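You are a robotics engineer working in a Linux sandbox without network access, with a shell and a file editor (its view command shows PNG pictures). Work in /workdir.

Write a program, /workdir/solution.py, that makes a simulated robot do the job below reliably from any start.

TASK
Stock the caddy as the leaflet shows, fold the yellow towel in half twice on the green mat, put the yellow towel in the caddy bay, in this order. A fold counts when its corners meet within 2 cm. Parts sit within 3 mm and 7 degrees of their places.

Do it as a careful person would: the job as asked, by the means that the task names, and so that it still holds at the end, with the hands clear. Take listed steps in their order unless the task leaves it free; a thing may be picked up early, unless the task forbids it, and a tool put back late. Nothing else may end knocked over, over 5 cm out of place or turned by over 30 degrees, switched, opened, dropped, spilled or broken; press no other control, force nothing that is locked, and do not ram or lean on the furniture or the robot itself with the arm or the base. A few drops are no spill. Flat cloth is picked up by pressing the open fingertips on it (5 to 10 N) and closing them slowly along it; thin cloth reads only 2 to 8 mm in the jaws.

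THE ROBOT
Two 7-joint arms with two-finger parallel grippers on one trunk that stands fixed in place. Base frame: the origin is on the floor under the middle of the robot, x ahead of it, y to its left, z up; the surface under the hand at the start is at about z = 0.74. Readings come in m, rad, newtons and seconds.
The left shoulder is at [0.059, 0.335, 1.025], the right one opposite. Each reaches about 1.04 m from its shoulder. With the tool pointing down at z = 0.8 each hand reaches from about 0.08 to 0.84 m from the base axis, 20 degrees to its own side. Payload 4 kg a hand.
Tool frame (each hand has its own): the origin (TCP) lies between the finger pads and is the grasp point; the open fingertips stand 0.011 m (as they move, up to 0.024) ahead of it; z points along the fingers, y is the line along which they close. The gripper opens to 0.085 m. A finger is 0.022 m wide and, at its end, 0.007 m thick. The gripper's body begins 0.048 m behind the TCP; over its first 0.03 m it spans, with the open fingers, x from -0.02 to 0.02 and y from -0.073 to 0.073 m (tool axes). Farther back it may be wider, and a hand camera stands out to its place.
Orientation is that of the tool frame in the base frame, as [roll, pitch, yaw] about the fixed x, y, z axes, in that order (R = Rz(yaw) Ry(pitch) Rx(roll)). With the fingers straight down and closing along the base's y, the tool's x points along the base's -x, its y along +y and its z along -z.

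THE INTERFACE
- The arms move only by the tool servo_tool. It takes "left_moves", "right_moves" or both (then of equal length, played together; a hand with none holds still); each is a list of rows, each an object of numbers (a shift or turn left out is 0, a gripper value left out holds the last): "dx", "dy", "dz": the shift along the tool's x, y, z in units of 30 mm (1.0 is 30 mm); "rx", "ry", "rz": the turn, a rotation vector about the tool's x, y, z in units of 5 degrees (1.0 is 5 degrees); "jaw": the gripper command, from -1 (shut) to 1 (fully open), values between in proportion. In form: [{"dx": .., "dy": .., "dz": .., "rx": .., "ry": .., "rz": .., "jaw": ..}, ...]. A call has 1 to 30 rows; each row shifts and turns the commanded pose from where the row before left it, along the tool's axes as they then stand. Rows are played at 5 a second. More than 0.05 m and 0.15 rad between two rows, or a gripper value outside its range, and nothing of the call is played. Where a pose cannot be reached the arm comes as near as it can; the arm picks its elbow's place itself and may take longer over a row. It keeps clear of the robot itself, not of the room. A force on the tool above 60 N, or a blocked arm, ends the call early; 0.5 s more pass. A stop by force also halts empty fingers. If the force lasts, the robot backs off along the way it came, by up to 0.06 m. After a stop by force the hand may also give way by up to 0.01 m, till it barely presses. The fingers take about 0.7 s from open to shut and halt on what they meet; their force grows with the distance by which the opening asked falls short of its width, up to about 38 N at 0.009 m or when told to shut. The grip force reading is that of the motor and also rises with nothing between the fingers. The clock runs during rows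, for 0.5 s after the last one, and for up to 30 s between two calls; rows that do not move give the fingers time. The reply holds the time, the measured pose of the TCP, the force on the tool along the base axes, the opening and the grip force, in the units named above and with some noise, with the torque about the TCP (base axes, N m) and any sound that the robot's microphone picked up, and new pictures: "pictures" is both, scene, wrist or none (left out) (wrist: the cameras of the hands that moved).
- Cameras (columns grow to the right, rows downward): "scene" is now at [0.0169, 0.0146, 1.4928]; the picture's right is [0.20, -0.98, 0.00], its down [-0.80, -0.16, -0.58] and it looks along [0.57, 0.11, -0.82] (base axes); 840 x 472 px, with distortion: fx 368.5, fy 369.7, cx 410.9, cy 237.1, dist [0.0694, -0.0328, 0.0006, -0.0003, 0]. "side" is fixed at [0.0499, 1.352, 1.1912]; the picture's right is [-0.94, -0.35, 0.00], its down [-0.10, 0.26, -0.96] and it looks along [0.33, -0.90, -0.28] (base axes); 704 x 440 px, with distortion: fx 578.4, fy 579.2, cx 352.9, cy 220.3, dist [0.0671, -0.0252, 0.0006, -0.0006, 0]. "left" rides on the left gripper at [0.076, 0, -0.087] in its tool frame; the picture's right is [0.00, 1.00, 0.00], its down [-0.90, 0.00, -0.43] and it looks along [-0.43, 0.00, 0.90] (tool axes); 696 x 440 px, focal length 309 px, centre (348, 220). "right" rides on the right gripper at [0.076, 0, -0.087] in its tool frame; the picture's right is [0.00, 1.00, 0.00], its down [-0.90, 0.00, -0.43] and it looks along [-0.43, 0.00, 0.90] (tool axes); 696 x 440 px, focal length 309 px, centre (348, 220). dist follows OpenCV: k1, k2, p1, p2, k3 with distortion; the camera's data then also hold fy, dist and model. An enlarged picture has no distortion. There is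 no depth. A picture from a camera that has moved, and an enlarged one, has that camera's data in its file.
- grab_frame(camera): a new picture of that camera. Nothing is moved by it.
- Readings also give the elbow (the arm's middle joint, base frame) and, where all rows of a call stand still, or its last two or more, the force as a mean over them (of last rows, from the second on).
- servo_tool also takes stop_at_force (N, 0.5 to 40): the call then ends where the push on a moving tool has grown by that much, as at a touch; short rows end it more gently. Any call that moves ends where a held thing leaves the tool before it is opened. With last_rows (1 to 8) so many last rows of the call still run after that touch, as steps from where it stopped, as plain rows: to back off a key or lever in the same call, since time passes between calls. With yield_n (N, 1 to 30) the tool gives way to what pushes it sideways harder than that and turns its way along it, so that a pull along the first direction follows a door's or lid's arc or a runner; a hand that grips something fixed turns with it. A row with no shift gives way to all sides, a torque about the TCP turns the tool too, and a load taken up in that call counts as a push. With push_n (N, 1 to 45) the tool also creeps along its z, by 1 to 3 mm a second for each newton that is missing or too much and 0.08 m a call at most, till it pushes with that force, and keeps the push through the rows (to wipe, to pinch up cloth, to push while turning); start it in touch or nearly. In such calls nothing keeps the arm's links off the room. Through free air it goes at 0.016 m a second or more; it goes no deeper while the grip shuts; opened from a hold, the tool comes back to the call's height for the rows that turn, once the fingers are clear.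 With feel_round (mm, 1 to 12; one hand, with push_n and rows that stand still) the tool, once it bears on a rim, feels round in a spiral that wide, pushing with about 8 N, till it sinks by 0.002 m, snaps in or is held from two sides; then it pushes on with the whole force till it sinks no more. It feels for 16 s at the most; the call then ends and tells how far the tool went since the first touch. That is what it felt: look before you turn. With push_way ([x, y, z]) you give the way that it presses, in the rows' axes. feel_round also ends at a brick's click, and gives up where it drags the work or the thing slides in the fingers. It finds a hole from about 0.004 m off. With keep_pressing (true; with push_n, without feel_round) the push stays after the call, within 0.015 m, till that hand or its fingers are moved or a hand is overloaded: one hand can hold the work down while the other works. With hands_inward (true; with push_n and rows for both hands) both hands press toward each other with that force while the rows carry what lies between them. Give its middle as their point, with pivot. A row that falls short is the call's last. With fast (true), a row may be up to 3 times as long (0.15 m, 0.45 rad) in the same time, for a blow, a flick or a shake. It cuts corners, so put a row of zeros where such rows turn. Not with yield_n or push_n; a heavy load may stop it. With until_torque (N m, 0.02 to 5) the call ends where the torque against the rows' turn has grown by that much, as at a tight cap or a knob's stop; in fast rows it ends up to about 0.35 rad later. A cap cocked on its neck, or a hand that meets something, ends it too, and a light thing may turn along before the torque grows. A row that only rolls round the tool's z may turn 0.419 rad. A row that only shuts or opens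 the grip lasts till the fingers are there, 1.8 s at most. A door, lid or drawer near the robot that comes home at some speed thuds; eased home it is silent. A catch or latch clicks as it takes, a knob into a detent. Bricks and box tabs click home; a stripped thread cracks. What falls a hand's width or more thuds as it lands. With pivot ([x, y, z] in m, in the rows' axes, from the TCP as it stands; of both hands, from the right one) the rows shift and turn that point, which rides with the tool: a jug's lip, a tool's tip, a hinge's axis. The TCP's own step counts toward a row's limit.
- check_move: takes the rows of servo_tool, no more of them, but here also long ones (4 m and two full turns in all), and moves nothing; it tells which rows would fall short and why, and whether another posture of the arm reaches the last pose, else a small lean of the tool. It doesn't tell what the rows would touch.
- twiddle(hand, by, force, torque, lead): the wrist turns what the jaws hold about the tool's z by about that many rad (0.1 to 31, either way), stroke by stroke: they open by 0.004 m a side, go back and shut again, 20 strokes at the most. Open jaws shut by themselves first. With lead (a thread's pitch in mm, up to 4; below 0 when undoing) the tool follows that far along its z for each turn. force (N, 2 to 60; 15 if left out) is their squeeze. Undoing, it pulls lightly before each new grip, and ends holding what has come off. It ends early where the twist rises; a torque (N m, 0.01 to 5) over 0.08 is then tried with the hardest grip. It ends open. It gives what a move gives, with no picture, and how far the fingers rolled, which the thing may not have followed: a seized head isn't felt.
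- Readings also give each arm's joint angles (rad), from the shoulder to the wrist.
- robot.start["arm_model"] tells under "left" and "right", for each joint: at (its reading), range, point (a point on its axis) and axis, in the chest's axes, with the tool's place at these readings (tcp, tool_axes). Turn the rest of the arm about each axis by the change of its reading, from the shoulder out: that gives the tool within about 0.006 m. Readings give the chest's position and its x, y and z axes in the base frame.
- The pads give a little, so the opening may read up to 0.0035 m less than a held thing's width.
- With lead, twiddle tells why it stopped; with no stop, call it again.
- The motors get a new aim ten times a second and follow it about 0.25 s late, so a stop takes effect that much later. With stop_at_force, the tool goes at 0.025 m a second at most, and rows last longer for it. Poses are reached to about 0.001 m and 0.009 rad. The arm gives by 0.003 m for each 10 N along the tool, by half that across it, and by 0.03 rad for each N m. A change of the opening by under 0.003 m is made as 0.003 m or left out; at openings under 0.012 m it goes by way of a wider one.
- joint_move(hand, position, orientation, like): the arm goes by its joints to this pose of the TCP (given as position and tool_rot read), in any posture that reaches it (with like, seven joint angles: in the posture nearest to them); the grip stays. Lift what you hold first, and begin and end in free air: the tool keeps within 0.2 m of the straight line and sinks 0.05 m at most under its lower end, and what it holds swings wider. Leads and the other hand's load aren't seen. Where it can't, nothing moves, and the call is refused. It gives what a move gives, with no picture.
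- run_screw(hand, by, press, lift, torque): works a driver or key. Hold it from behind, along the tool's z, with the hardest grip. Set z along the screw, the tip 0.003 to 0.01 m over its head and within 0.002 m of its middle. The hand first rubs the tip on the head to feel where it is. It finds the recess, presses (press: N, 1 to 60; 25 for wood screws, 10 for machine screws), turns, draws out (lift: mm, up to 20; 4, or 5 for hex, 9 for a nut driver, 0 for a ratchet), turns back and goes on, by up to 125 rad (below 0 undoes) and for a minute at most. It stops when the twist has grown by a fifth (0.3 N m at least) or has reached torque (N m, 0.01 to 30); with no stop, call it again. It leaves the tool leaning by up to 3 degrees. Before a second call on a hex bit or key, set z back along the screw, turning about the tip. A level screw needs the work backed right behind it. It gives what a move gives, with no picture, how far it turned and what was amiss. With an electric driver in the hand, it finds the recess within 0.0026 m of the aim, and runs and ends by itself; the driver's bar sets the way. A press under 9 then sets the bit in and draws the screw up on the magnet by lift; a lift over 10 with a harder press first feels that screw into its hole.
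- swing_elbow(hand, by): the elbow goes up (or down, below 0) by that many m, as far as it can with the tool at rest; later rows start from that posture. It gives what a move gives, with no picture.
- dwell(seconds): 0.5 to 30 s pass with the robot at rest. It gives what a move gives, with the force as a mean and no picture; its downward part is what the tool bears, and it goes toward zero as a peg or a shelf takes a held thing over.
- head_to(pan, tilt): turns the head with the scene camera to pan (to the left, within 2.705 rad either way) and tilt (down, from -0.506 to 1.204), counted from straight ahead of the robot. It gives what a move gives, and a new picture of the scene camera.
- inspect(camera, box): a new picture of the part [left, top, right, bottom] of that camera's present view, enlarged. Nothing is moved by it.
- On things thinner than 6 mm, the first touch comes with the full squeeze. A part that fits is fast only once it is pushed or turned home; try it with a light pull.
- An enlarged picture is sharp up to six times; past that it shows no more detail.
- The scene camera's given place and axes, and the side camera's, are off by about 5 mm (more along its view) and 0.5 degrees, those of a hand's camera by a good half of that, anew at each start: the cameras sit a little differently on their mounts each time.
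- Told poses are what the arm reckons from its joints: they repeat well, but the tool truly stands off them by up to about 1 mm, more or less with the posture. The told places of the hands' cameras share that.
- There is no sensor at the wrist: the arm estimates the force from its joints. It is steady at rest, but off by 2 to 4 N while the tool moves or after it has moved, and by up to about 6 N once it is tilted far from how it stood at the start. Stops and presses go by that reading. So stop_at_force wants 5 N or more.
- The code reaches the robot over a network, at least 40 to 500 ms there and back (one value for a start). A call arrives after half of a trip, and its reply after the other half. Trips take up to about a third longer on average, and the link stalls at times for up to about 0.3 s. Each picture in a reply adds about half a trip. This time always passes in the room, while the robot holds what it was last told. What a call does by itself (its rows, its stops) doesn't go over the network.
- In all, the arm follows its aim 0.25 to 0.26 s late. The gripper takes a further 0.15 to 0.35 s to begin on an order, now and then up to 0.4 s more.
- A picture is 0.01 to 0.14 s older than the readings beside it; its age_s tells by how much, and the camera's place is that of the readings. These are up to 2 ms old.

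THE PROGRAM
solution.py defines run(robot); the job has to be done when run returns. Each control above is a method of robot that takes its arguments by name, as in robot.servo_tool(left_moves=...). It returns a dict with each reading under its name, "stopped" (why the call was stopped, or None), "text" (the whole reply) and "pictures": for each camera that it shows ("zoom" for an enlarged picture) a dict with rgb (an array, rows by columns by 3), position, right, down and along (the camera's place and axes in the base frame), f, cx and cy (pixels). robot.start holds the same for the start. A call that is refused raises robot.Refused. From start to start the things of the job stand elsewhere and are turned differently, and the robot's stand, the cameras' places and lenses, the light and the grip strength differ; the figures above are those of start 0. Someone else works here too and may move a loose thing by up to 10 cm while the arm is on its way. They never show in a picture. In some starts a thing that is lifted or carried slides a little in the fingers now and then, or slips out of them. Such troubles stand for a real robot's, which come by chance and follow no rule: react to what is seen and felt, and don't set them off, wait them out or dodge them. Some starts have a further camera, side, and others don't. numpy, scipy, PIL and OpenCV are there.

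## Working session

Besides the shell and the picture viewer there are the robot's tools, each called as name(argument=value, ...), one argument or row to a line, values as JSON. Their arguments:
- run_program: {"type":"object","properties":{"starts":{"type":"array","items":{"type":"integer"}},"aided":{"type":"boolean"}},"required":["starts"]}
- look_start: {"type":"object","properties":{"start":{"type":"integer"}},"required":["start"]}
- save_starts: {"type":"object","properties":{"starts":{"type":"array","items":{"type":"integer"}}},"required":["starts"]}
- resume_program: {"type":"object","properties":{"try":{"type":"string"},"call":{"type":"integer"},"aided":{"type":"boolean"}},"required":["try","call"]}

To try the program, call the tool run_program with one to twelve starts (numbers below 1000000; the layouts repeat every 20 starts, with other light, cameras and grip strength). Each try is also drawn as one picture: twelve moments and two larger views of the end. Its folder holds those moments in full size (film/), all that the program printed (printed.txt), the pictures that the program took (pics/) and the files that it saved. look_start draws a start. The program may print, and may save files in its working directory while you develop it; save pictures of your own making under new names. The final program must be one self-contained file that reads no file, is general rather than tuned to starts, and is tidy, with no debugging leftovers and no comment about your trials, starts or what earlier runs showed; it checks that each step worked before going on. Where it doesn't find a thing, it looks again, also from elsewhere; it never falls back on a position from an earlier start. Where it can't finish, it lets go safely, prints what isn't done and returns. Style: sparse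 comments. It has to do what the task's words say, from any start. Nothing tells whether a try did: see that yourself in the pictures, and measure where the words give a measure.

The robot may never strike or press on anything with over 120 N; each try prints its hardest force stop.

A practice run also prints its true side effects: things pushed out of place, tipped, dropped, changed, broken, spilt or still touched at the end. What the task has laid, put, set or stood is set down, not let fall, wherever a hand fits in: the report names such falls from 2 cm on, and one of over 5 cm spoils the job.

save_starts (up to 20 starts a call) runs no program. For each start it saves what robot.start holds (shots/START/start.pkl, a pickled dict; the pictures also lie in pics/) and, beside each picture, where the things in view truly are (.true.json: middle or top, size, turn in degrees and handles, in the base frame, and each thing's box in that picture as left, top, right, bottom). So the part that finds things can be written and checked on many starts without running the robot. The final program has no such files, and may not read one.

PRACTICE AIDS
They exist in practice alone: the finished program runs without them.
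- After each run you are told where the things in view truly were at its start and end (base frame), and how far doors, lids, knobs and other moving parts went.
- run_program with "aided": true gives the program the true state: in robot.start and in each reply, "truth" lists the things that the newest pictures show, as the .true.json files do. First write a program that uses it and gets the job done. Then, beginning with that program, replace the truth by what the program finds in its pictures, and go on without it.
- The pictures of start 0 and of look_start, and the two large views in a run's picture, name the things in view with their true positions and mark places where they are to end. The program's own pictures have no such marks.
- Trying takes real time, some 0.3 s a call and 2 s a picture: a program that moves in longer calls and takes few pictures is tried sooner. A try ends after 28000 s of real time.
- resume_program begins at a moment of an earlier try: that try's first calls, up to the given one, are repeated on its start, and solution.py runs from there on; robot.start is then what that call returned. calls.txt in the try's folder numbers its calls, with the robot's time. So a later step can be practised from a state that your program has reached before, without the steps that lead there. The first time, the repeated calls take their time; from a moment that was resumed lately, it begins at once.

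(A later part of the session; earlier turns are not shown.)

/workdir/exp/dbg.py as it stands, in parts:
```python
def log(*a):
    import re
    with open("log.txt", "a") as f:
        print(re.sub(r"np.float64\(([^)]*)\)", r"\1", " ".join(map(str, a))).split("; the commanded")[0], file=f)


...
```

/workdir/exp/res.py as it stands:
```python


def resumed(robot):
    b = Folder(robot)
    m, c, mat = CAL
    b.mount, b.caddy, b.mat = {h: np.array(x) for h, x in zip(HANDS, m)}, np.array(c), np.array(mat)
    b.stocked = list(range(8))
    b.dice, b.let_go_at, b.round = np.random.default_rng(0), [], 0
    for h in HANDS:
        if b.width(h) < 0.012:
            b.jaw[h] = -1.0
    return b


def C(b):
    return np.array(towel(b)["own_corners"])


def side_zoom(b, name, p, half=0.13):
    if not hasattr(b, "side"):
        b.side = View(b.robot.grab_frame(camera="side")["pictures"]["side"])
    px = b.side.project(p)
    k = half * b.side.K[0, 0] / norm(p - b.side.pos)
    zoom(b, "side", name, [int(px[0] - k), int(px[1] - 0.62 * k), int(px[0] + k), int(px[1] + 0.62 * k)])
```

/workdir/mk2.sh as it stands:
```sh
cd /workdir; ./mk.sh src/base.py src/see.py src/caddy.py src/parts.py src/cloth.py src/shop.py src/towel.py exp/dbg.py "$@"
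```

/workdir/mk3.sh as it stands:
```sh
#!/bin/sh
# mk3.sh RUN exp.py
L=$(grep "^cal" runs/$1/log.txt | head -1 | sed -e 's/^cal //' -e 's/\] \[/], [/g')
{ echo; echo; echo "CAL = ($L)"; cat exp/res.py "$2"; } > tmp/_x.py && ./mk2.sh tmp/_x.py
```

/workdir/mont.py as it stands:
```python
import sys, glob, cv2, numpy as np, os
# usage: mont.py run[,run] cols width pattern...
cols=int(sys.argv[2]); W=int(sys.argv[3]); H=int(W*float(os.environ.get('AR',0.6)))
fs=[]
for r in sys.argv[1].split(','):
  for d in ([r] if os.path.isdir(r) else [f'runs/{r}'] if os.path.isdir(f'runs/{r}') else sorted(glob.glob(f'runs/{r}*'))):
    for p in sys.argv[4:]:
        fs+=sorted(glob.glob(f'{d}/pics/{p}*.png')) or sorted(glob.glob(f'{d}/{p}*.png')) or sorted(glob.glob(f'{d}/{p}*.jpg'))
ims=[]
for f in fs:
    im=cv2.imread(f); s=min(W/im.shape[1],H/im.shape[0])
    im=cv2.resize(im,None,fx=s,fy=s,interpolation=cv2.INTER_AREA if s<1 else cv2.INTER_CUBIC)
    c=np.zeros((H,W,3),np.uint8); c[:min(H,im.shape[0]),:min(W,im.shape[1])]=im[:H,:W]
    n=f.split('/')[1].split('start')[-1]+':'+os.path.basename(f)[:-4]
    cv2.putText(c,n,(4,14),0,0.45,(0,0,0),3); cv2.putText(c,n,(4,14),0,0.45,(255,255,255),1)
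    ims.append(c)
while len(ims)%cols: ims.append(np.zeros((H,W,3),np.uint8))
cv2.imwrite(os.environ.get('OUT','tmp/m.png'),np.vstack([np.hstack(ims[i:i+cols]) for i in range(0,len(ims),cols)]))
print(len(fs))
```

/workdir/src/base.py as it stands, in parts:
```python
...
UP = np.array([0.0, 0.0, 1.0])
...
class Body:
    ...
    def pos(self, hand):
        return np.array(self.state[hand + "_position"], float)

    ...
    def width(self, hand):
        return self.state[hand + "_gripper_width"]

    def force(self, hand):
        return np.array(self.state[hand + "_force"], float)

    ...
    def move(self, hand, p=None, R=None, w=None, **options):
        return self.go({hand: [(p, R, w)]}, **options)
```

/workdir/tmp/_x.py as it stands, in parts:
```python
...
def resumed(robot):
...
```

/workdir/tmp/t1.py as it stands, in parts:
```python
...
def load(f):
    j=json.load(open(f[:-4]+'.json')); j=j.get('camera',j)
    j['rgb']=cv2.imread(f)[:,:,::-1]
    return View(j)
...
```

```bash
cd /workdir && for s in 5 8 9; do echo "--- $s"; grep -v "^===" runs/040_start$s/log.txt | sed -n 1,75p | cut -c1-200; done; ls runs/040_start0; cat runs/040_start0/printed.txt | head -30
```

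```text
--- 5
cal [[0.00059, 0.00109, -0.00443, -0.00065, 0.00125, 0.00046], [0.00019, 0.00304, 0.00102, -0.00105, 0.00029, 0.00012]] [0.4753, -0.2096, 0.0009] [0.5033, 0.1344]
loose [('grea', [353, -540]), ('oil ', [640, -379]), ('spar', [361, -430]), ('spar', [361, -383]), ('oil ', [654, -511]), ('stab', [560, -400]), ('tire', [361, -479]), ('plug', [422, -458])]
== 0 oil bottle 39.5 [[180.0, 0.0], [-160.0, 0.0]]
   top oil bottle [639, -378] 0.19
   near [ 639.2 -378.6] 0.32 0.23
   shut 0.0357 [1.9 3.  2. ] [0, 0, 0]
   holes {1: [-0.3, -0.5], 2: [-0.2, -0.3], 3: [-0.1, -0.1]}
   in [1, 1, 0] [-1.2  2.5  6.1] 0.0357
   stands [1.5 0. ] 0.11
== 1 oil bottle 70.7 [[170.0, 0.0], [-120.0, 0.0]]
   top oil bottle [652, -510] 0.19
   near [ 652.9 -510.6] 0.30 0.22
   shut 0.0357 [0.1 1.9 2.2] [1, 0, 0]
   holes {4: [-0.2, -0.5], 5: [-0.3, -0.0]}
   in [0, 0, 0] [0.7 2.5 5.2] 0.0357
   stands [0.  0.5] 0.10
== 2 stabilizer bottle 90.8 [[170.0, 0.0], [-120.0, 0.0]]
   top stabilizer bottle [559, -399] 0.23
   near [ 559.7 -399.1] 0.28 0.15
   shut 0.042 [-1.2  2.4  0.6] [0, 0, 0]
   holes {4: [-0.0, -0.0], 5: [0.1, -0.1], 6: [0.4, 0.1]}
   in [0, 0, 0] [-1.   3.9  5.7] 0.042
   stands [-0.7 -1. ] 0.13
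== 3 tire gauge 110.8 [[120.0, 0.0], [100.0, 0.0]]
   top tire gauge [360, -477] 0.20
   near [ 359.9 -477.6] 0.30 0.18
   shut 0.0136 [-0.9  2.3  1.4] [0, 1, 0]
   holes {3: [-0.1, 1.3], 6: [0.2, 0.6], 7: [0.3, 0.8]}
   in [0, 0, 0] [0.6 5.  2.9] 0.0136
   stands [ 0.3 -1.3] 0.20
== 4 grease jar 132.9 [[150.0, 0.0], [-160.0, 0.0]]
   top grease jar [352, -540] 0.25
   near [ 351.9 -539.9] 0.38 0.23
   shut 0.0331 [-0.2  2.2  2.4] [0, 0, 1]
   holes {5: [0.3, -1.1], 6: [0.1, -0.5], 7: [-0.0, -0.4]}
      > 151.9 stopped in row 9 (right hand): the force on the tool changed by as much as was asked
   in [0, 0, 1] [0.6 3.8 3.7] 0.0331
   stands [ 0.5 -0.8] 0.14
== 5 plug socket 154.6 [[160.0, 11.0], [140.0, 11.0]]
   top plug socket [421, -457] 0.17
   near [ 420.9 -456.6] 0.26 0.16
   shut 0.0267 [ 0.1  1.8 -1.4] [0, 0, 0]
   holes {6: [-0.6, 0.2], 7: [-0.6, 0.2]}
      > 171.4 stopped in row 9 (right hand): the force on the tool changed by as much as was asked
   in [1, 0, 0] [-1.8  3.1  1.4] 0.0267
   stands [ 1.  -0.8] 0.21
== 6 spark plug 174.1 [[110.0, 0.0], [140.0, 0.0]]
   top spark plug [360, -430] 0.28
   near [ 359.9 -429.6] 0.38 0.21
   shut 0.0116 [-0.1  2.9  3.1] [1, 0, 0]
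   holes {6: [1.8, -1.7], 7: [-0.0, 0.2]}
      > 192.0 stopped in row 9 (right hand): the force on the tool changed by as much as was asked
   in [0, 1, 2] [-1.6  2.5  1.3] 0.0116
   stands [-0.5  0. ] 0.18
== 7 spark plug 194.6 [[-170.0, 6.0], [-142.0, 6.0]]
   top spark plug [360, -382] 0.27
   near [ 359.9 -381.9] 0.39 0.22
   shut 0.0116 [-1.1  3.1  1.3] [0, 0, 0]
   holes {7: [-0.4, 0.3]}
      > 210.1 stopped in row 9 (right hand): the force on the tool changed by as much as was asked
   in [1, 0, 0] [-0.5  1.6  4.1] 0.0116
   stands [ 1.3 -0.3] 0.19
TRUE mix oil bott 0 [1, 0] 0.744 0 
TRUE mix oil bott 1 [-1, 0] 0.744 0 
TRUE fuel stabili 2 [0, 0] 0.744 0 
TRUE grease jar 4 [0, 0] 0.744 0 
TRUE plug socket 5 [0, 0] 0.744 0 
TRUE long spark p 7 [0, -1] 0.744 0 28.0
TRUE long spark p 6 [1, -1] 0.744 0 33.0
TRUE tire gauge 3 [1, 0] 0.744 0 
TRUE starter pawl 4 [-141, 632] 0.74 0 
   down [6.6] [3.6] [0.0]
   pinched [0.0041]
   best 0.181 False
   down [1.6, 2.0] [4.6, 3.7] [-0.05, -0.05]
--- 8
cal [[-0.00169, 0.00021, -0.00782, -0.0004, -0.00123, -0.00037], [0.0004, -0.00243, 0.00086, 0.00144, 0.00015, 3e-05]] [0.525, -0.0603, -0.0043] [0.557, 0.2877]
loose [('grea', [667, -335]), ('oil ', [571, -223]), ('spar', [410, -279]), ('spar', [410, -231]), ('stab', [486, -240]), ('plug', [485, -390]), ('oil ', [350, -217]), ('tire', [410, -328])]
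== 0 oil bottle 41.8 [[-170.0, 0.0], [-150.0, 0.0]]
   top oil bottle [571, -224] 0.18
   near [ 571.1 -223.7] 0.30 0.21
   shut 0.0357 [-0.1 -1.4  0.6] [0, 0, 0]
   holes {1: [-0.5, -0.2], 2: [-0.6, -0.3], 3: [-0.7, -0.4]}
   in [1, 0, 0] [1.  0.3 2.2] 0.0357
   stands [1. 0.] 0.13
== 1 oil bottle 74.4 [[-160.0, 0.0], [-120.0, 0.0]]
   top oil bottle [350, -217] 0.20
   near [ 350.3 -217.2] 0.28 0.17
   shut 0.0357 [ 0.  -0.4  0.1] [-1, 0, 0]
   holes {4: [0.0, -0.0], 5: [-0.0, -0.0]}
   in [0, 0, 0] [-0.6  1.4  2.7] 0.0357
   stands [0.3 0.5] 0.08
== 2 stabilizer bottle 96.5 [[-170.0, 0.0], [-120.0, 0.0]]
   top stabilizer bottle [486, -241] 0.23
   near [ 485.6 -240.4] 0.32 0.20
   shut 0.042 [ 0.4 -0.3  0.2] [0, 0, 0]
   holes {4: [0.3, 0.1], 5: [0.3, 0.1], 6: [0.5, 0.2]}
   in [0, 1, 0] [-0.3 -0.4  3. ] 0.042
   stands [0.  1.5] 0.11
== 3 tire gauge 116.3 [[-130.0, 0.0], [-100.0, 0.0]]
   top tire gauge [410, -328] 0.12
   near [ 409.6 -328.4] 0.24 0.18
   shut 0.0132 [ 0.2 -0.3 -0.9] [1, 0, 0]
   holes {5: [0.0, -0.0], 6: [-0.0, 0.2], 7: [-0.0, 0.2]}
   in [0, 0, 0] [-1.3 -0.8  3.9] 0.0129
   stands [ 0.  -0.5] 0.14
== 4 grease jar 137.2 [[180.0, 0.0], [-170.0, 0.0]]
   top grease jar [667, -336] 0.26
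   near [ 667.3 -335.4] 0.40 0.25
   shut 0.0333 [-0.2  0.4 -1. ] [-1, 0, 0]
   holes {5: [-0.2, -0.6], 6: [-0.0, -0.4], 7: [0.1, -0.5]}
   in [-1, 1, 0] [ 0.3 -0.7  4. ] 0.0333
   stands [-0.5  0.5] 0.12
== 5 plug socket 159.7 [[170.0, 11.0], [140.0, 11.0]]
   top plug socket [485, -390] 0.16
   near [ 485.1 -390.4] 0.25 0.16
   shut 0.0267 [ 0.9  0.  -0.4] [0, 0, -1]
   holes {6: [0.3, 0.2], 7: [0.3, 0.1]}
   in [1, 0, -1] [0.4 0.3 1. ] 0.0267
   stands [ 1.  -0.3] 0.19
== 6 spark plug 182.4 [[-120.0, 0.0], [-150.0, 0.0]]
   top spark plug [410, -280] 0.28
   near [ 409.8 -280.2] 0.35 0.18
   shut 0.012 [ 0.7 -0.3  0.1] [0, 0, 0]
   holes {6: [-0.1, -0.0], 7: [-0.0, -0.0]}
   in [0, 0, 0] [ 0.5 -0.6  3.6] 0.012
   stands [1. 0.] 0.16
== 7 spark plug 204.3 [[-170.0, 6.0], [-140.0, 6.0]]
   top spark plug [410, -233] 0.28
   near [ 409.6 -232.9] 0.37 0.20
   shut 0.0117 [1.1 0.  1. ] [-1, 0, -1]
   holes {}
   in [-1, 0, -1] [-0.1  0.3  2.1] 0.0117
   stands [0.  0.8] 0.19
TRUE mix oil bott 0 [0, -1] 0.744 0 
TRUE mix oil bott 1 [-1, -1] 0.744 0 
TRUE fuel stabili 2 [0, 1] 0.744 0 
TRUE grease jar 4 [-1, 1] 0.744 0 
TRUE plug socket 5 [0, 1] 0.744 0 
TRUE long spark p 7 [0, 1] 0.744 0 30.0
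TRUE long spark p 6 [1, 0] 0.744 0 -30.0
TRUE tire gauge 3 [0, 0] 0.744 0 
TRUE starter pawl 4 [-141, 632] 0.74 0 
   down [4.3] [4.3] [0.0]
   pinched [0.0036]
   best 0.101 False
   down [2.6, 5.2] [5.2, 3.4] [0.0, -0.45]
   pinched [0.0048, 0.0027]
      > 278.4 stopped in row 2 (left hand): the force on the tool changed by as much as was asked
   taut 267
   best 0.315 True
--- 9
cal [[-0.00321, 0.00011, 0.00017, 0.00017, -0.00063, -5e-05], [0.0007, -0.00077, 0.0007, 0.00107, -3e-05, -7e-05]] [0.4757, -0.2102, 0.0007] [0.5037, 0.1378]
loose [('oil ', [530, -394]), ('stab', [610, -500]), ('oil ', [428, -385]), ('spar', [360, -383]), ('grea', [677, -365]), ('spar', [360, -431]), ('plug', [350, -536]), ('tire', [360, -479])]
== 0 oil bottle 39.2 [[170.0, 0.0], [-160.0, 0.0]]
   top oil bottle [531, -394] 0.18
   near [ 531.3 -394.2] 0.29 0.21
   shut 0.0356 [-1.6 -0.3 -1.8] [-1, 0, 1]
   holes {1: [-0.2, -0.8], 2: [-0.3, -1.2], 3: [-0.3, -1.7]}
      > 67.3 stopped in row 9 (right hand): the force on the tool changed by as much as was asked
   in [1, 1, 1] [-1.4 -1.   0. ] 0.0356
   stands [2. 1.] 0.11
== 1 oil bottle 70.2 [[170.0, 0.0], [-120.0, 0.0]]
   top oil bottle [429, -384] 0.19
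   near [ 428.8 -384.7] 0.29 0.20
   shut 0.0359 [0.  0.3 1.8] [-1, 0, 0]
   holes {4: [-0.5, 0.8]}
   in [0, 0, 0] [-1.  -0.1  3.5] 0.0359
   stands [1.  1.3] 0.09
== 2 stabilizer bottle 89.8 [[170.0, 0.0], [-120.0, 0.0]]
   top stabilizer bottle [611, -500] 0.25
   near [ 611.1 -499.9] 0.29 0.15
   shut 0.0421 [-0.7  0.1 -0.3] [0, 0, 1]
   holes {4: [0.5, 0.3], 5: [0.3, 0.2], 6: [0.4, 0.3]}
   in [0, 0, 1] [0.3 0.3 3.6] 0.0416
   stands [-1.  -0.5] 0.11
== 3 tire gauge 109.4 [[130.0, 0.0], [100.0, 0.0]]
   top tire gauge [360, -478] 0.19
   near [ 360.3 -477.9] 0.26 0.14
   shut 0.0135 [ 0.6 -1.9 -2.2] [0, 0, 0]
   holes {3: [-0.1, 0.7], 6: [-0.1, 0.3], 7: [0.0, 0.3]}
   in [0, 1, 0] [0.5 1.6 2.9] 0.0135
   stands [0.  0.2] 0.21
== 4 grease jar 130.8 [[-130.0, 0.0], [-170.0, 0.0]]
   top grease jar [678, -365] 0.21
   near [ 677.3 -364.9] 0.23 0.12
   shut 0.0335 [-0.5  1.1 -0.1] [0, 0, 0]
   holes {5: [0.5, -0.9], 6: [0.5, -1.0], 7: [0.4, -1.5]}
   in [1, 0, 0] [-1.1  1.2  4.1] 0.0335
   stands [-4.2  0.3] 0.11
== 5 plug socket 154.4 [[140.0, 11.0], [140.0, 11.0]]
   top plug socket [350, -535] 0.16
   near [ 350.8 -535.7] 0.25 0.16
   shut 0.0268 [ 0.4  0.5 -0.3] [0, 1, -1]
   holes {6: [-0.2, 0.5], 7: [-0.1, 0.2]}
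   in [0, 0, -1] [-0.2 -0.8 -2.1] 0.0268
   stands [ 0.3 -0.8] 0.20
== 6 spark plug 174.7 [[-120.0, 0.0], [-150.0, 0.0]]
   top spark plug [360, -382] 0.28
   near [ 360.3 -381.7] 0.36 0.18
   shut 0.012 [-0.5 -1.2  0.4] [0, 0, 0]
   holes {6: [0.4, 0.6], 7: [0.3, 0.3]}
   in [-1, 0, 1] [ 0.2 -0.8  4.4] 0.012
   stands [-0.5  0. ] 0.17
== 7 spark plug 194.1 [[-170.0, 6.0], [-140.0, 6.0]]
   top spark plug [360, -430] 0.28
   near [ 360.3 -429.9] 0.38 0.21
   shut 0.0117 [ 0.5 -0.1  0.7] [0, 0, 0]
   holes {7: [-0.8, -0.0]}
   in [0, 0, 0] [-0.2  1.3  3.9] 0.0117
   stands [0.3 0.2] 0.20
TRUE mix oil bott 0 [1, 0] 0.744 0 
TRUE mix oil bott 1 [0, 0] 0.744 0 
TRUE fuel stabili 2 [-1, 0] 0.744 0 
TRUE grease jar 4 [-1, 0] 0.744 0 
TRUE plug socket 5 [-1, -1] 0.744 0 
TRUE long spark p 6 [-1, 0] 0.744 0 -30.0
TRUE long spark p 7 [-1, 0] 0.744 0 30.0
TRUE tire gauge 3 [0, 1] 0.744 0 
TRUE starter pawl 4 [-141, 632] 0.74 0 
   down [3.9] [4.6] [0.0]
   pinched [0.0029]
   best 0.182 False
   down [1.8, 1.8] [6.2, 4.4] [0.0, 0.0]
   pinched [0.0029, 0.0029]
      > 265.6 stopped in row 2 (right hand): the force on the tool changed by as much as was asked
   taut 284
calls.txt
film
film.png
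it99.jpg
log.txt
pics
printed.txt
solution.py
```

```bash
cd /workdir && sed -n 55,100p runs/040_start0/calls.txt | cut -c1-140; ls runs/040_start0/pics | tr '\n' ' '; echo; sed -n 25,70p runs/040_start7/calls.txt | cut -c1-140; ls runs/040_start7/pics | tr '\n' ' '; ls shots/0 shots/0/pics; cat shots/0/pics/*scene*.true.json | python3 -c "
import json,sys
for t in json.load(sys.stdin): print({k:v for k,v in t.items() if k in ('name','centre','top','middle','size','yaw')})
"
```

```text
55 111.3 s servo_tool
56 112.8 s servo_tool
57 117.2 s servo_tool
58 117.5 s grab_frame
59 118.6 s servo_tool
60 121.2 s servo_tool
61 123.0 s servo_tool
62 124.8 s servo_tool
63 125.1 s grab_frame
64 128.7 s servo_tool
65 129.0 s grab_frame
66 131.2 s servo_tool
67 131.4 s grab_frame
68 133.4 s servo_tool
69 135.0 s servo_tool
70 136.4 s servo_tool
71 140.6 s servo_tool
72 140.9 s grab_frame
73 142.1 s servo_tool
74 144.7 s servo_tool
75 146.1 s servo_tool
76 147.8 s servo_tool
77 148.1 s grab_frame
78 151.4 s servo_tool
79 151.7 s grab_frame
80 153.6 s servo_tool
81 153.9 s grab_frame
82 155.8 s servo_tool
83 157.9 s servo_tool
84 159.3 s servo_tool
85 162.9 s servo_tool
86 163.2 s grab_frame
87 164.3 s servo_tool
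88 166.9 s servo_tool
89 168.8 s servo_tool
90 170.3 s servo_tool
91 170.6 s grab_frame
92 175.0 s servo_tool
93 175.3 s grab_frame
94 177.2 s servo_tool
95 177.5 s grab_frame
96 181.9 s servo_tool
97 182.2 s grab_frame
98 184.1 s servo_tool
99 184.4 s grab_frame
100 186.5 s servo_tool
000_left.json 000_left.png 000_right.json 000_right.png 000_scene.json 000_scene.png 000_side.json 000_side.png 001_scene.json 001_scene.png 005_left.json 005_left.png 008_left.json 008_left.png 010_left.json 010_left.png 014_right.json 014_right.png 017_right.json 017_right.png 019_right.json 019_right.png 022_right.json 022_right.png 024_right.json 024_right.png 026_right.json 026_right.png 029_right.json 029_right.png 031_right.json 031_right.png 037_right.json 037_right.png 044_right.json 044_right.png 047_right.json 047_right.png 049_right.json 049_right.png 056_right.json 056_right.png 062_right.json 062_right.png 065_right.json 065_right.png 067_right.json 067_right.png 073_right.json 073_right.png 080_right.json 080_right.png 082_right.json 082_right.png 084_right.json 084_right.png 091_right.json 091_right.png 096_right.json 096_right.png 099_right.json 099_right.png 101_right.json 101_right.png 107_right.json 107_right.png 113_right.json 113_right.png 115_right.json 115_right.png 118_right.json 118_right.png 120_right.json 120_right.png 122_right.json 122_right.png 124_right.json 124_right.png 127_right.json 127_right.png 129_right.json 129_right.png 132_right.json 132_right.png 134_right.json 134_right.png 137_right.json 137_right.png 139_right.json 139_right.png 142_right.json 142_right.png 144_right.json 144_right.png 146_right.json 146_right.png 148_right.json 148_right.png 151_right.json 151_right.png 153_right.json 153_right.png 155_right.json 155_right.png 158_right.json 158_right.png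 160_right.json 160_right.png 163_right.json 163_right.png 165_right.json 165_right.png 167_right.json 167_right.png 169_right.json 169_right.png 171_right.json 171_right.png 174_right.json 174_right.png 176_right.json 176_right.png 178_right.json 178_right.png 180_right.json 180_right.png 183_right.json 183_right.png 185_right.json 185_right.png 188_right.json 188_right.png 190_right.json 190_right.png 192_right.json 192_right.png 194_right.json 194_right.png 197_right.json 197_right.png 199_right.json 199_right.png 201_right.json 201_right.png 203_right.json 203_right.png 206_right.json 206_right.png 208_right.json 208_right.png 210_right.json 210_right.png 212_right.json 212_right.png 214_right.json 214_right.png 217_right.json 217_right.png 219_right.json 219_right.png 221_right.json 221_right.png 225_left.json 225_left.png 
25 56.1 s grab_frame
26 58.0 s servo_tool
27 58.2 s grab_frame
28 83.6 s servo_tool
29 83.8 s grab_frame
30 85.6 s servo_tool
31 85.7 s grab_frame
32 87.5 s servo_tool
33 88.9 s servo_tool
34 90.2 s servo_tool
35 93.0 s servo_tool
36 93.2 s grab_frame
37 94.2 s servo_tool
38 96.6 s servo_tool
39 97.8 s servo_tool
40 99.5 s servo_tool
41 99.8 s grab_frame
42 103.1 s servo_tool
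43 103.3 s grab_frame
44 105.0 s servo_tool
45 105.2 s grab_frame
46 106.9 s servo_tool
47 108.9 s servo_tool
48 110.1 s servo_tool
49 114.2 s servo_tool
50 114.3 s grab_frame
51 115.3 s servo_tool
52 117.7 s servo_tool
53 119.0 s servo_tool
54 120.8 s servo_tool
55 120.9 s grab_frame
56 123.9 s servo_tool
57 124.1 s grab_frame
58 126.0 s servo_tool
59 126.2 s grab_frame
60 128.0 s servo_tool
61 130.0 s servo_tool
62 131.2 s servo_tool
63 134.7 s servo_tool
64 134.8 s grab_frame
65 136.7 s servo_tool
66 136.8 s grab_frame
67 138.8 s servo_tool
68 138.9 s grab_frame
69 149.8 s servo_tool
70 149.9 s grab_frame
000_left.json 000_left.png 000_right.json 000_right.png 000_scene.json 000_scene.png 000_side.json 000_side.png 001_scene.json 001_scene.png 005_left.json 005_left.png 008_left.json 008_left.png 010_left.json 010_left.png 014_right.json 014_right.png 017_right.json 017_right.png 019_right.json 019_right.png 022_right.json 022_right.png 024_right.json 024_right.png 026_right.json 026_right.png 029_right.json 029_right.png 031_right.json 031_right.png 033_right.json 033_right.png 036_right.json 036_right.png 038_right.json 038_right.png 044_right.json 044_right.png 051_right.json 051_right.png 053_right.json 053_right.png 056_right.json 056_right.png 062_right.json 062_right.png 068_right.json 068_right.png 070_right.json 070_right.png 072_right.json 072_right.png 078_right.json 078_right.png 081_right.json 081_right.png 083_right.json 083_right.png 086_right.json 086_right.png 088_right.json 088_right.png 090_right.json 090_right.png 093_right.json 093_right.png 095_right.json 095_right.png 097_right.json 097_right.png 100_right.json 100_right.png 102_right.json 102_right.png 104_right.json 104_right.png 107_right.json 107_right.png 109_right.json 109_right.png 111_right.json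 111_right.png 114_right.json 114_right.png 116_right.json 116_right.png 118_right.json 118_right.png 121_right.json 121_right.png 123_right.json 123_right.png 125_right.json 125_right.png 128_right.json 128_right.png 130_right.json 130_right.png 132_right.json 132_right.png 135_right.json 135_right.png 137_right.json 137_right.png 139_right.json 139_right.png 142_right.json 142_right.png 144_right.json 144_right.png 146_right.json 146_right.png 148_right.json 148_right.png 150_right.json 150_right.png 153_right.json 153_right.png 156_right.json 156_right.png 158_right.json 158_right.png 160_right.json 160_right.png 163_right.json 163_right.png 165_right.json 165_right.png 167_right.json 167_right.png 169_right.json 169_right.png 171_right.json 171_right.png 173_right.json 173_right.png 176_right.json 176_right.png 178_right.json 178_right.png 180_right.json 180_right.png 184_left.json 184_left.png shots/0:
pics
start.pkl

shots/0/pics:
000_left.json
000_left.png
000_left.true.json
000_right.json
000_right.png
000_right.true.json
000_scene.json
000_scene.png
000_scene.true.json
000_side.json
000_side.png
000_side.true.jsonTraceback (most recent call last):
  File "<string>", line 3, in <module>
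    for t in json.load(sys.stdin): print({k:v for k,v in t.items() if k in ('name','centre','top','middle','size','yaw')})
                                                         ^^^^^^^
AttributeError: 'str' object has no attribute 'items'
```

```bash
cd /workdir && python3 -c "
import json
d=json.load(open('shots/0/pics/000_scene.true.json'))
print(d.keys())
for k,v in d.items():
    if isinstance(v,list):
        for t in v: print({k:v for k,v in t.items() if k not in ('box',)} if isinstance(t,dict) else t)
" | cut -c1-330; python3 mont.py 040_start0 3 520 022_ 024_ 026_ 093_ 096_ 099_ 101_ 107_ 113_ 115_ 118_ 120_
```

```text
dict_keys(['time_s', 'things'])
{'name': 'mix oil bottle', 'centre': [0.643, -0.261, 0.789], 'size': [0.036, 0.036, 0.098], 'yaw': -168.0, 'tilt': 0, 'foot_top_z': [0.74, 0.838]}
{'name': 'mix oil bottle', 'centre': [0.756, -0.239, 0.789], 'size': [0.036, 0.036, 0.098], 'yaw': 22.0, 'tilt': 0, 'foot_top_z': [0.74, 0.838]}
{'name': 'fuel stabilizer bottle', 'centre': [0.402, -0.228, 0.796], 'size': [0.042, 0.042, 0.112], 'yaw': 96.0, 'tilt': 0, 'foot_top_z': [0.74, 0.852]}
{'name': 'grease jar', 'centre': [0.553, -0.246, 0.769], 'size': [0.034, 0.034, 0.058], 'yaw': -61.0, 'tilt': 0, 'foot_top_z': [0.74, 0.798]}
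{'name': 'plug socket', 'centre': [0.409, -0.165, 0.771], 'size': [0.027, 0.027, 0.063], 'yaw': -177.0, 'tilt': 0, 'foot_top_z': [0.74, 0.803]}
{'name': 'long spark plug', 'centre': [0.46, -0.182, 0.787], 'size': [0.023, 0.02, 0.086], 'yaw': 0.0, 'tilt': 0, 'foot_top_z': [0.744, 0.83]}
{'name': 'long spark plug', 'centre': [0.46, -0.23, 0.787], 'size': [0.023, 0.02, 0.086], 'yaw': 0.0, 'tilt': 0, 'foot_top_z': [0.744, 0.83]}
{'name': 'tire gauge', 'centre': [0.46, -0.278, 0.808], 'size': [0.018, 0.018, 0.127], 'yaw': 0.0, 'tilt': 0, 'foot_top_z': [0.744, 0.871]}
{'name': 'yellow towel', 'centre': [0.635, 0.331, 0.764], 'corners': [[0.602, 0.24, 0.759], [0.67, 0.251, 0.765], [0.716, 0.407, 0.769], [0.606, 0.43, 0.758]], 'top_z': 0.795, 'own_corners': [[0.618, 0.339, 0.743], [0.616, 0.234, 0.75], [0.602, 0.24, 0.759], [0.692, 0.39, 0.743]], 'lies_open': 0.24}
{'name': 'green mat', 'top': [0.6, 0.335, 0.742], 'size': [0.42, 0.44], 'yaw': -90.0}
{'name': 'caddy bay', 'top': [0.519, -0.01, 0.744], 'size': [0.214, 0.196], 'yaw': -90.0}
{'name': 'tractor caddy', 'centre': [0.575, -0.01, 0.757], 'size': [0.222, 0.316, 0.034], 'yaw': -90.0, 'tilt': 0, 'foot_top_z': [0.74, 0.774]}
11
```

View /workdir/tmp/m.png

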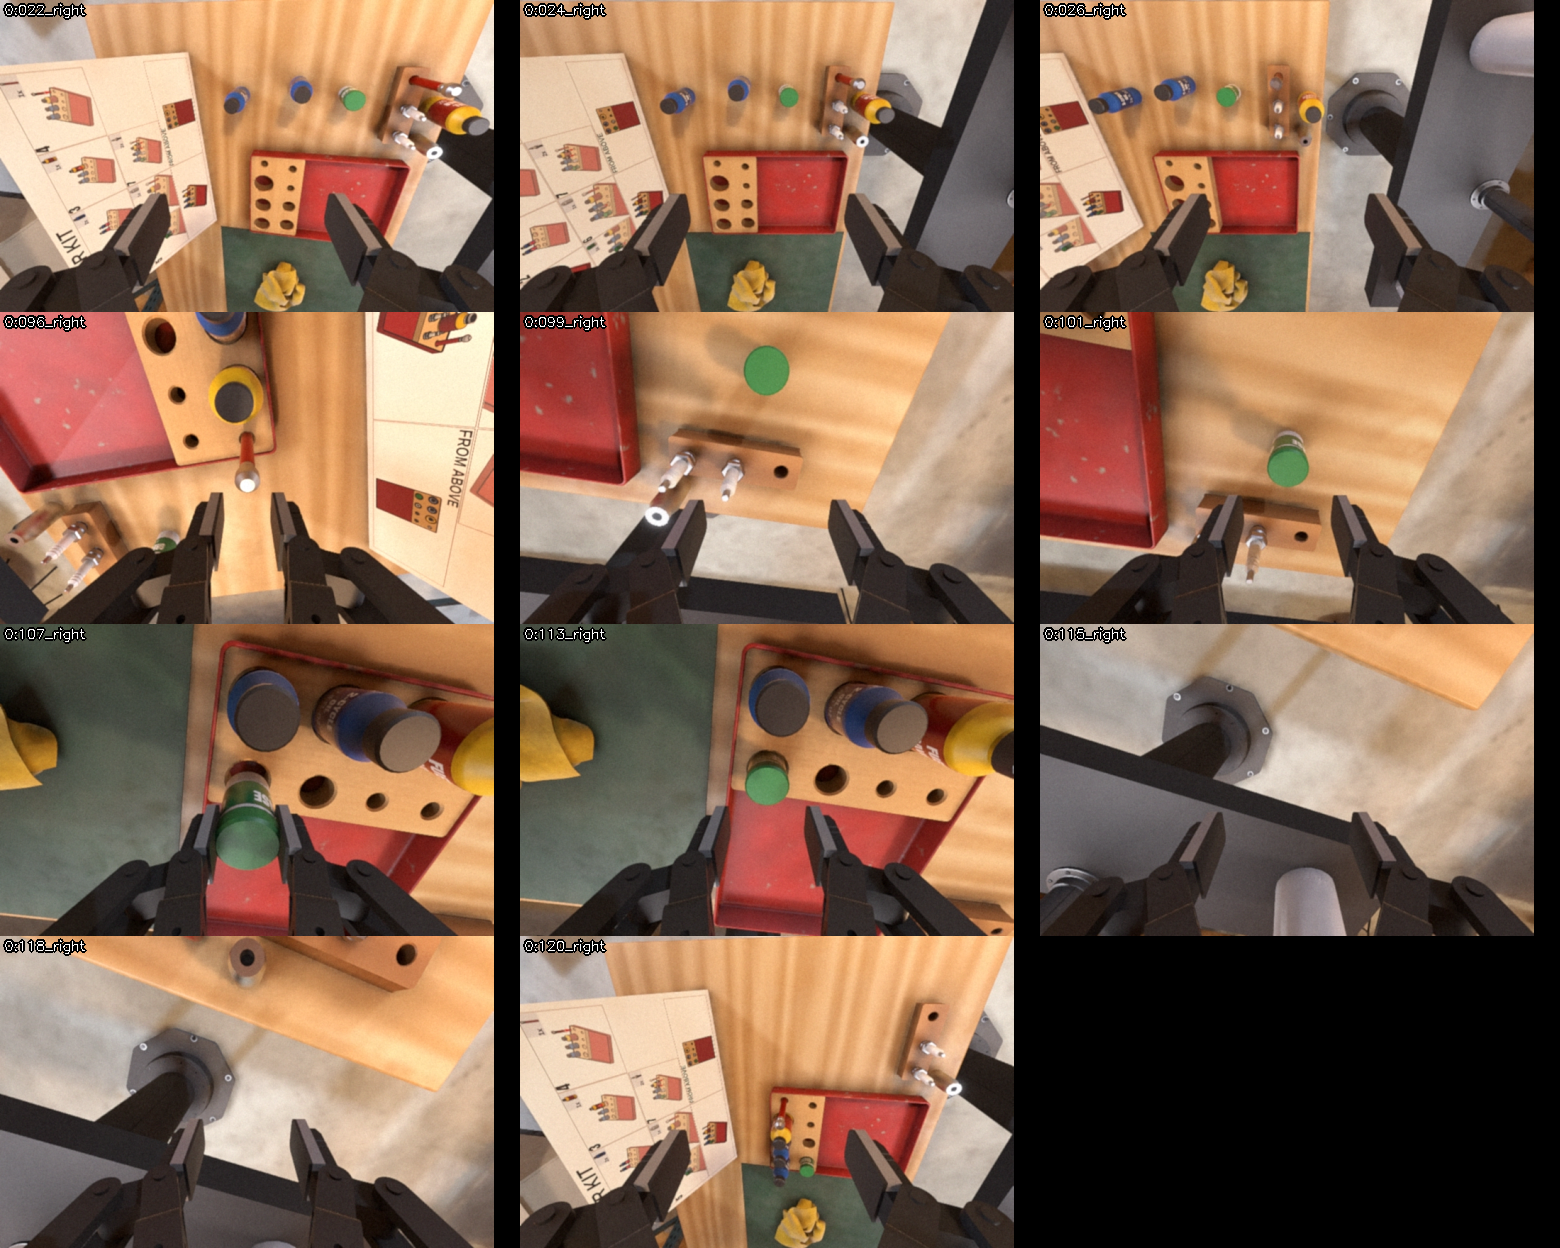

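```bash
cd /workdir && python3 mont.py 040_start7 3 520 068_ 070_ 072_ 078_ 081_ 083_; ls runs/040_start7/film; cat runs/040_start7/printed.txt; python3 - <<'E'
import json
for n in ('068','070','072','078','081'):
    d=json.load(open(f'/workdir/runs/040_start7/pics/{n}_right.json')); print(n,{k:d[k] for k in d if k in ('position','time_s','age_s','clock')})
E
```

```text
6
00_0s.png
01_12s.png
02_37s.png
03_84s.png
04_99s.png
05_121s.png
06_150s.png
07_223s.png
08_295s.png
09_350s.png
10_420s.png
11_495s.png
068 {'position': [0.6401, 0.079, 0.9729], 'age_s': 0.107}
070 {'position': [0.5316, -0.3388, 1.0296], 'age_s': 0.108}
072 {'position': [0.6024, -0.3401, 0.9724], 'age_s': 0.1}
078 {'position': [0.6348, -0.3204, 1.1944], 'age_s': 0.104}
081 {'position': [0.4935, -0.322, 1.196], 'age_s': 0.095}
```

View /workdir/tmp/m.png

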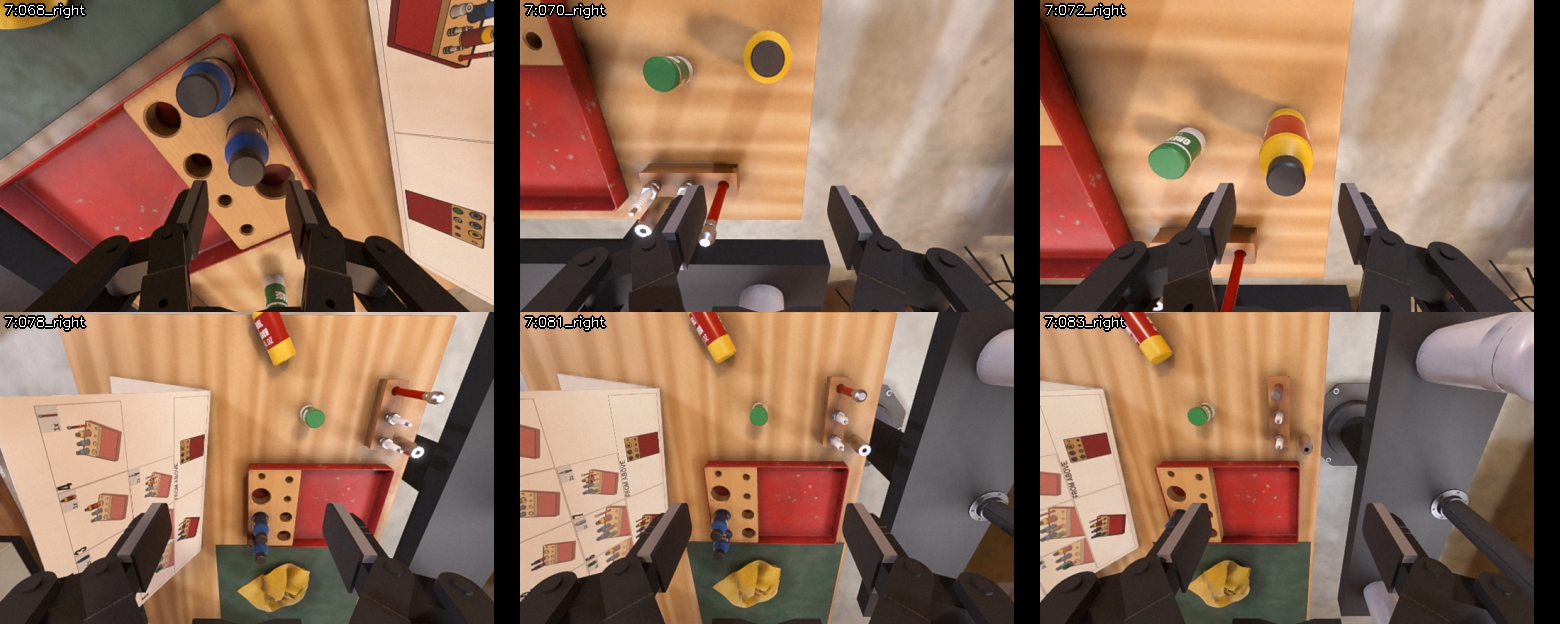

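```bash
cd /workdir && grep -h "      >" runs/*/log.txt | sed -e 's/^ *> [0-9.]* //' -e 's/[0-9][0-9.]*/N/g' | sort | uniq -c | sort -rn | head -30; grep -l "^loose" runs/*/log.txt | tr '\n' ' '; cat > exp/s1.py <<'E'


def run(robot):
    b = resumed(robot)
    b.jaw["right"] = -1.0
    p = b.pos("right")
    log(b.state["text"])
    for k in range(1, 8):
        r = b.move("right", p + 0.005 * k * UP, speed=0.08, pictures="wrist")
        log(k, r["clock"], b.width("right"), b.state["right_grasp_force"], b.force("right"), r["stopped"], [(t["centre"], t["tilt"]) for t in r.get("truth", []) if "stab" in t["name"]])
E
./mk3.sh 040_start7 exp/s1.py
```

```text
    174 stops so far: N, the hardest at N N
    108 stopped in row N (right hand): the force on the tool changed by as much as was asked; the commanded pose now lies on the row's line, as far along as the tool got
     71 stopped in row N (left hand): the force on the tool changed by as much as was asked; the commanded pose now lies on the row's line, as far along as the tool got
     30 stopped in row N (right hand): the force on the tool changed by as much as was asked
     21 left hand out of reach, approached as far as the arm can: row N (row N: the arm would meet the other arm; short by N m and N rad)
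     17 stopped in row N (right hand): the held thing left the tool; the commanded pose is now the measured one
     12 stopped in row N (left hand): the force on the tool changed by as much as was asked
     12 right hand out of reach, approached as far as the arm can: row N (row N: joint N at its end (N is at the shoulder); short by N m and N rad)
     10 stopped in row N (left hand): the held thing left the tool; the commanded pose is now the measured one
      4 stopped in row N (right hand): the force on the tool passed its limit at N N (the readings are from after the stop); the commanded pose is now the measured one
      4 left hand out of reach, approached as far as the arm can: row N (row N: joint N, N at its end (N is at the shoulder); short by N m and N rad)
      4 left hand out of reach, approached as far as the arm can: row N (row N: joint N at its end (N is at the shoulder); short by N m and N rad)
      3 stops so far: N
      2 the right forearm leant on something, up to N N
      2 the left wrist leant on something, up to N N
      2 stopped in row N (right hand): the force on the tool passed its limit at N N (the readings are from after the stop) (hand on the other arm); the commanded pose is now the measured one
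      2 stopped in row N (right hand): the arm was blocked; the commanded pose is now the measured one
      1 the left forearm leant on something, up to N N
      1 stopped in row N (right hand): the held thing left the tool
      1 stopped in row N (left hand): the held thing left the tool
      1 stopped in row N (left hand): the force on the tool passed its limit at N N (the readings are from after the stop); the commanded pose is now the measured one
      1 stopped in row N (left hand): the force on the tool passed its limit at N N (the readings are from after the stop) (hand on the other arm); the commanded pose is now the measured one
      1 stopped in row N (left hand): the arm was blocked (forearm on the other arm)
      1 right hand out of reach, approached as far as the arm can: row N (row N: the arm would meet the other arm; short by N m and N rad)
      1 right hand out of reach, approached as far as the arm can: row N (row N: joint N, N at its end (N is at the shoulder); short by N m and N rad)
      1 hardest press of base, trunk or arm so far: N N
runs/020_start32/log.txt runs/020_start33/log.txt runs/040_start0/log.txt runs/040_start1/log.txt runs/040_start10/log.txt runs/040_start11/log.txt runs/040_start2/log.txt runs/040_start3/log.txt runs/040_start4/log.txt runs/040_start5/log.txt runs/040_start6/log.txt runs/040_start7/log.txt runs/040_start8/log.txt runs/040_start9/log.txt 
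```

resume_program(
  try="040_start7",
  call=62,
  aided=true,
)

```text
start 7: the program ran to its end; ended at 138 s after 7 calls; force stops 0; side effects: caddy stabilizer is still touched; picture: runs/046_start7/film.png
truly, at the start (base frame, m): mix oil bottle middle [0.442, -0.335, 0.789], turned -63.0 degrees; mix oil bottle middle [0.577, -0.186, 0.789], turned -117.0 degrees; fuel stabilizer bottle middle [0.526, -0.339, 0.796], turned -91.0 degrees; grease jar middle [0.51, -0.231, 0.769], turned -170.0 degrees; plug socket middle [0.308, -0.17, 0.771], turned 0.0 degrees; long spark plug middle [0.36, -0.182, 0.787], turned 0.0 degrees; long spark plug middle [0.36, -0.23, 0.787], turned 0.0 degrees; tire gauge middle [0.36, -0.278, 0.808], turned 0.0 degrees; yellow towel middle [0.529, 0.277, 0.76], its own corners [[0.533, 0.291, 0.743], [0.453, 0.226, 0.746], [0.455, 0.21, 0.757], [0.662, 0.313, 0.744]], 28% lying open; green mat top [0.5, 0.335, 0.742], turned -90.0 degrees; caddy bay top [0.419, -0.01, 0.744], turned -90.0 degrees; tractor caddy middle [0.475, -0.01, 0.757], turned -90.0 degrees; leaflet middle [0.828, -0.079, 0.873], turned -98.0 degrees
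truly, at the end (base frame, m): mix oil bottle middle [0.602, 0.014, 0.793], turned -3.0 degrees; mix oil bottle middle [0.602, 0.073, 0.793], turned -108.0 degrees; fuel stabilizer bottle middle [0.528, -0.339, 0.823], turned -99.0 degrees; grease jar middle [0.51, -0.231, 0.769], turned -170.0 degrees; plug socket middle [0.308, -0.17, 0.771], turned 0.0 degrees; long spark plug middle [0.36, -0.182, 0.787], turned 0.0 degrees; long spark plug middle [0.36, -0.23, 0.787], turned 0.0 degrees; tire gauge middle [0.36, -0.278, 0.808], turned 0.0 degrees; yellow towel middle [0.529, 0.277, 0.76], its own corners [[0.533, 0.291, 0.743], [0.453, 0.226, 0.746], [0.455, 0.21, 0.757], [0.662, 0.313, 0.744]], 28% lying open; green mat top [0.5, 0.335, 0.742], turned -90.0 degrees; caddy bay top [0.419, -0.01, 0.744], turned -90.0 degrees; tractor caddy middle [0.475, -0.01, 0.757], turned -90.0 degrees; leaflet middle [0.828, -0.079, 0.873], turned -98.0 degrees; starter pawl box middle [0.4, 0.7, 0.75], turned 7.0 degrees
```

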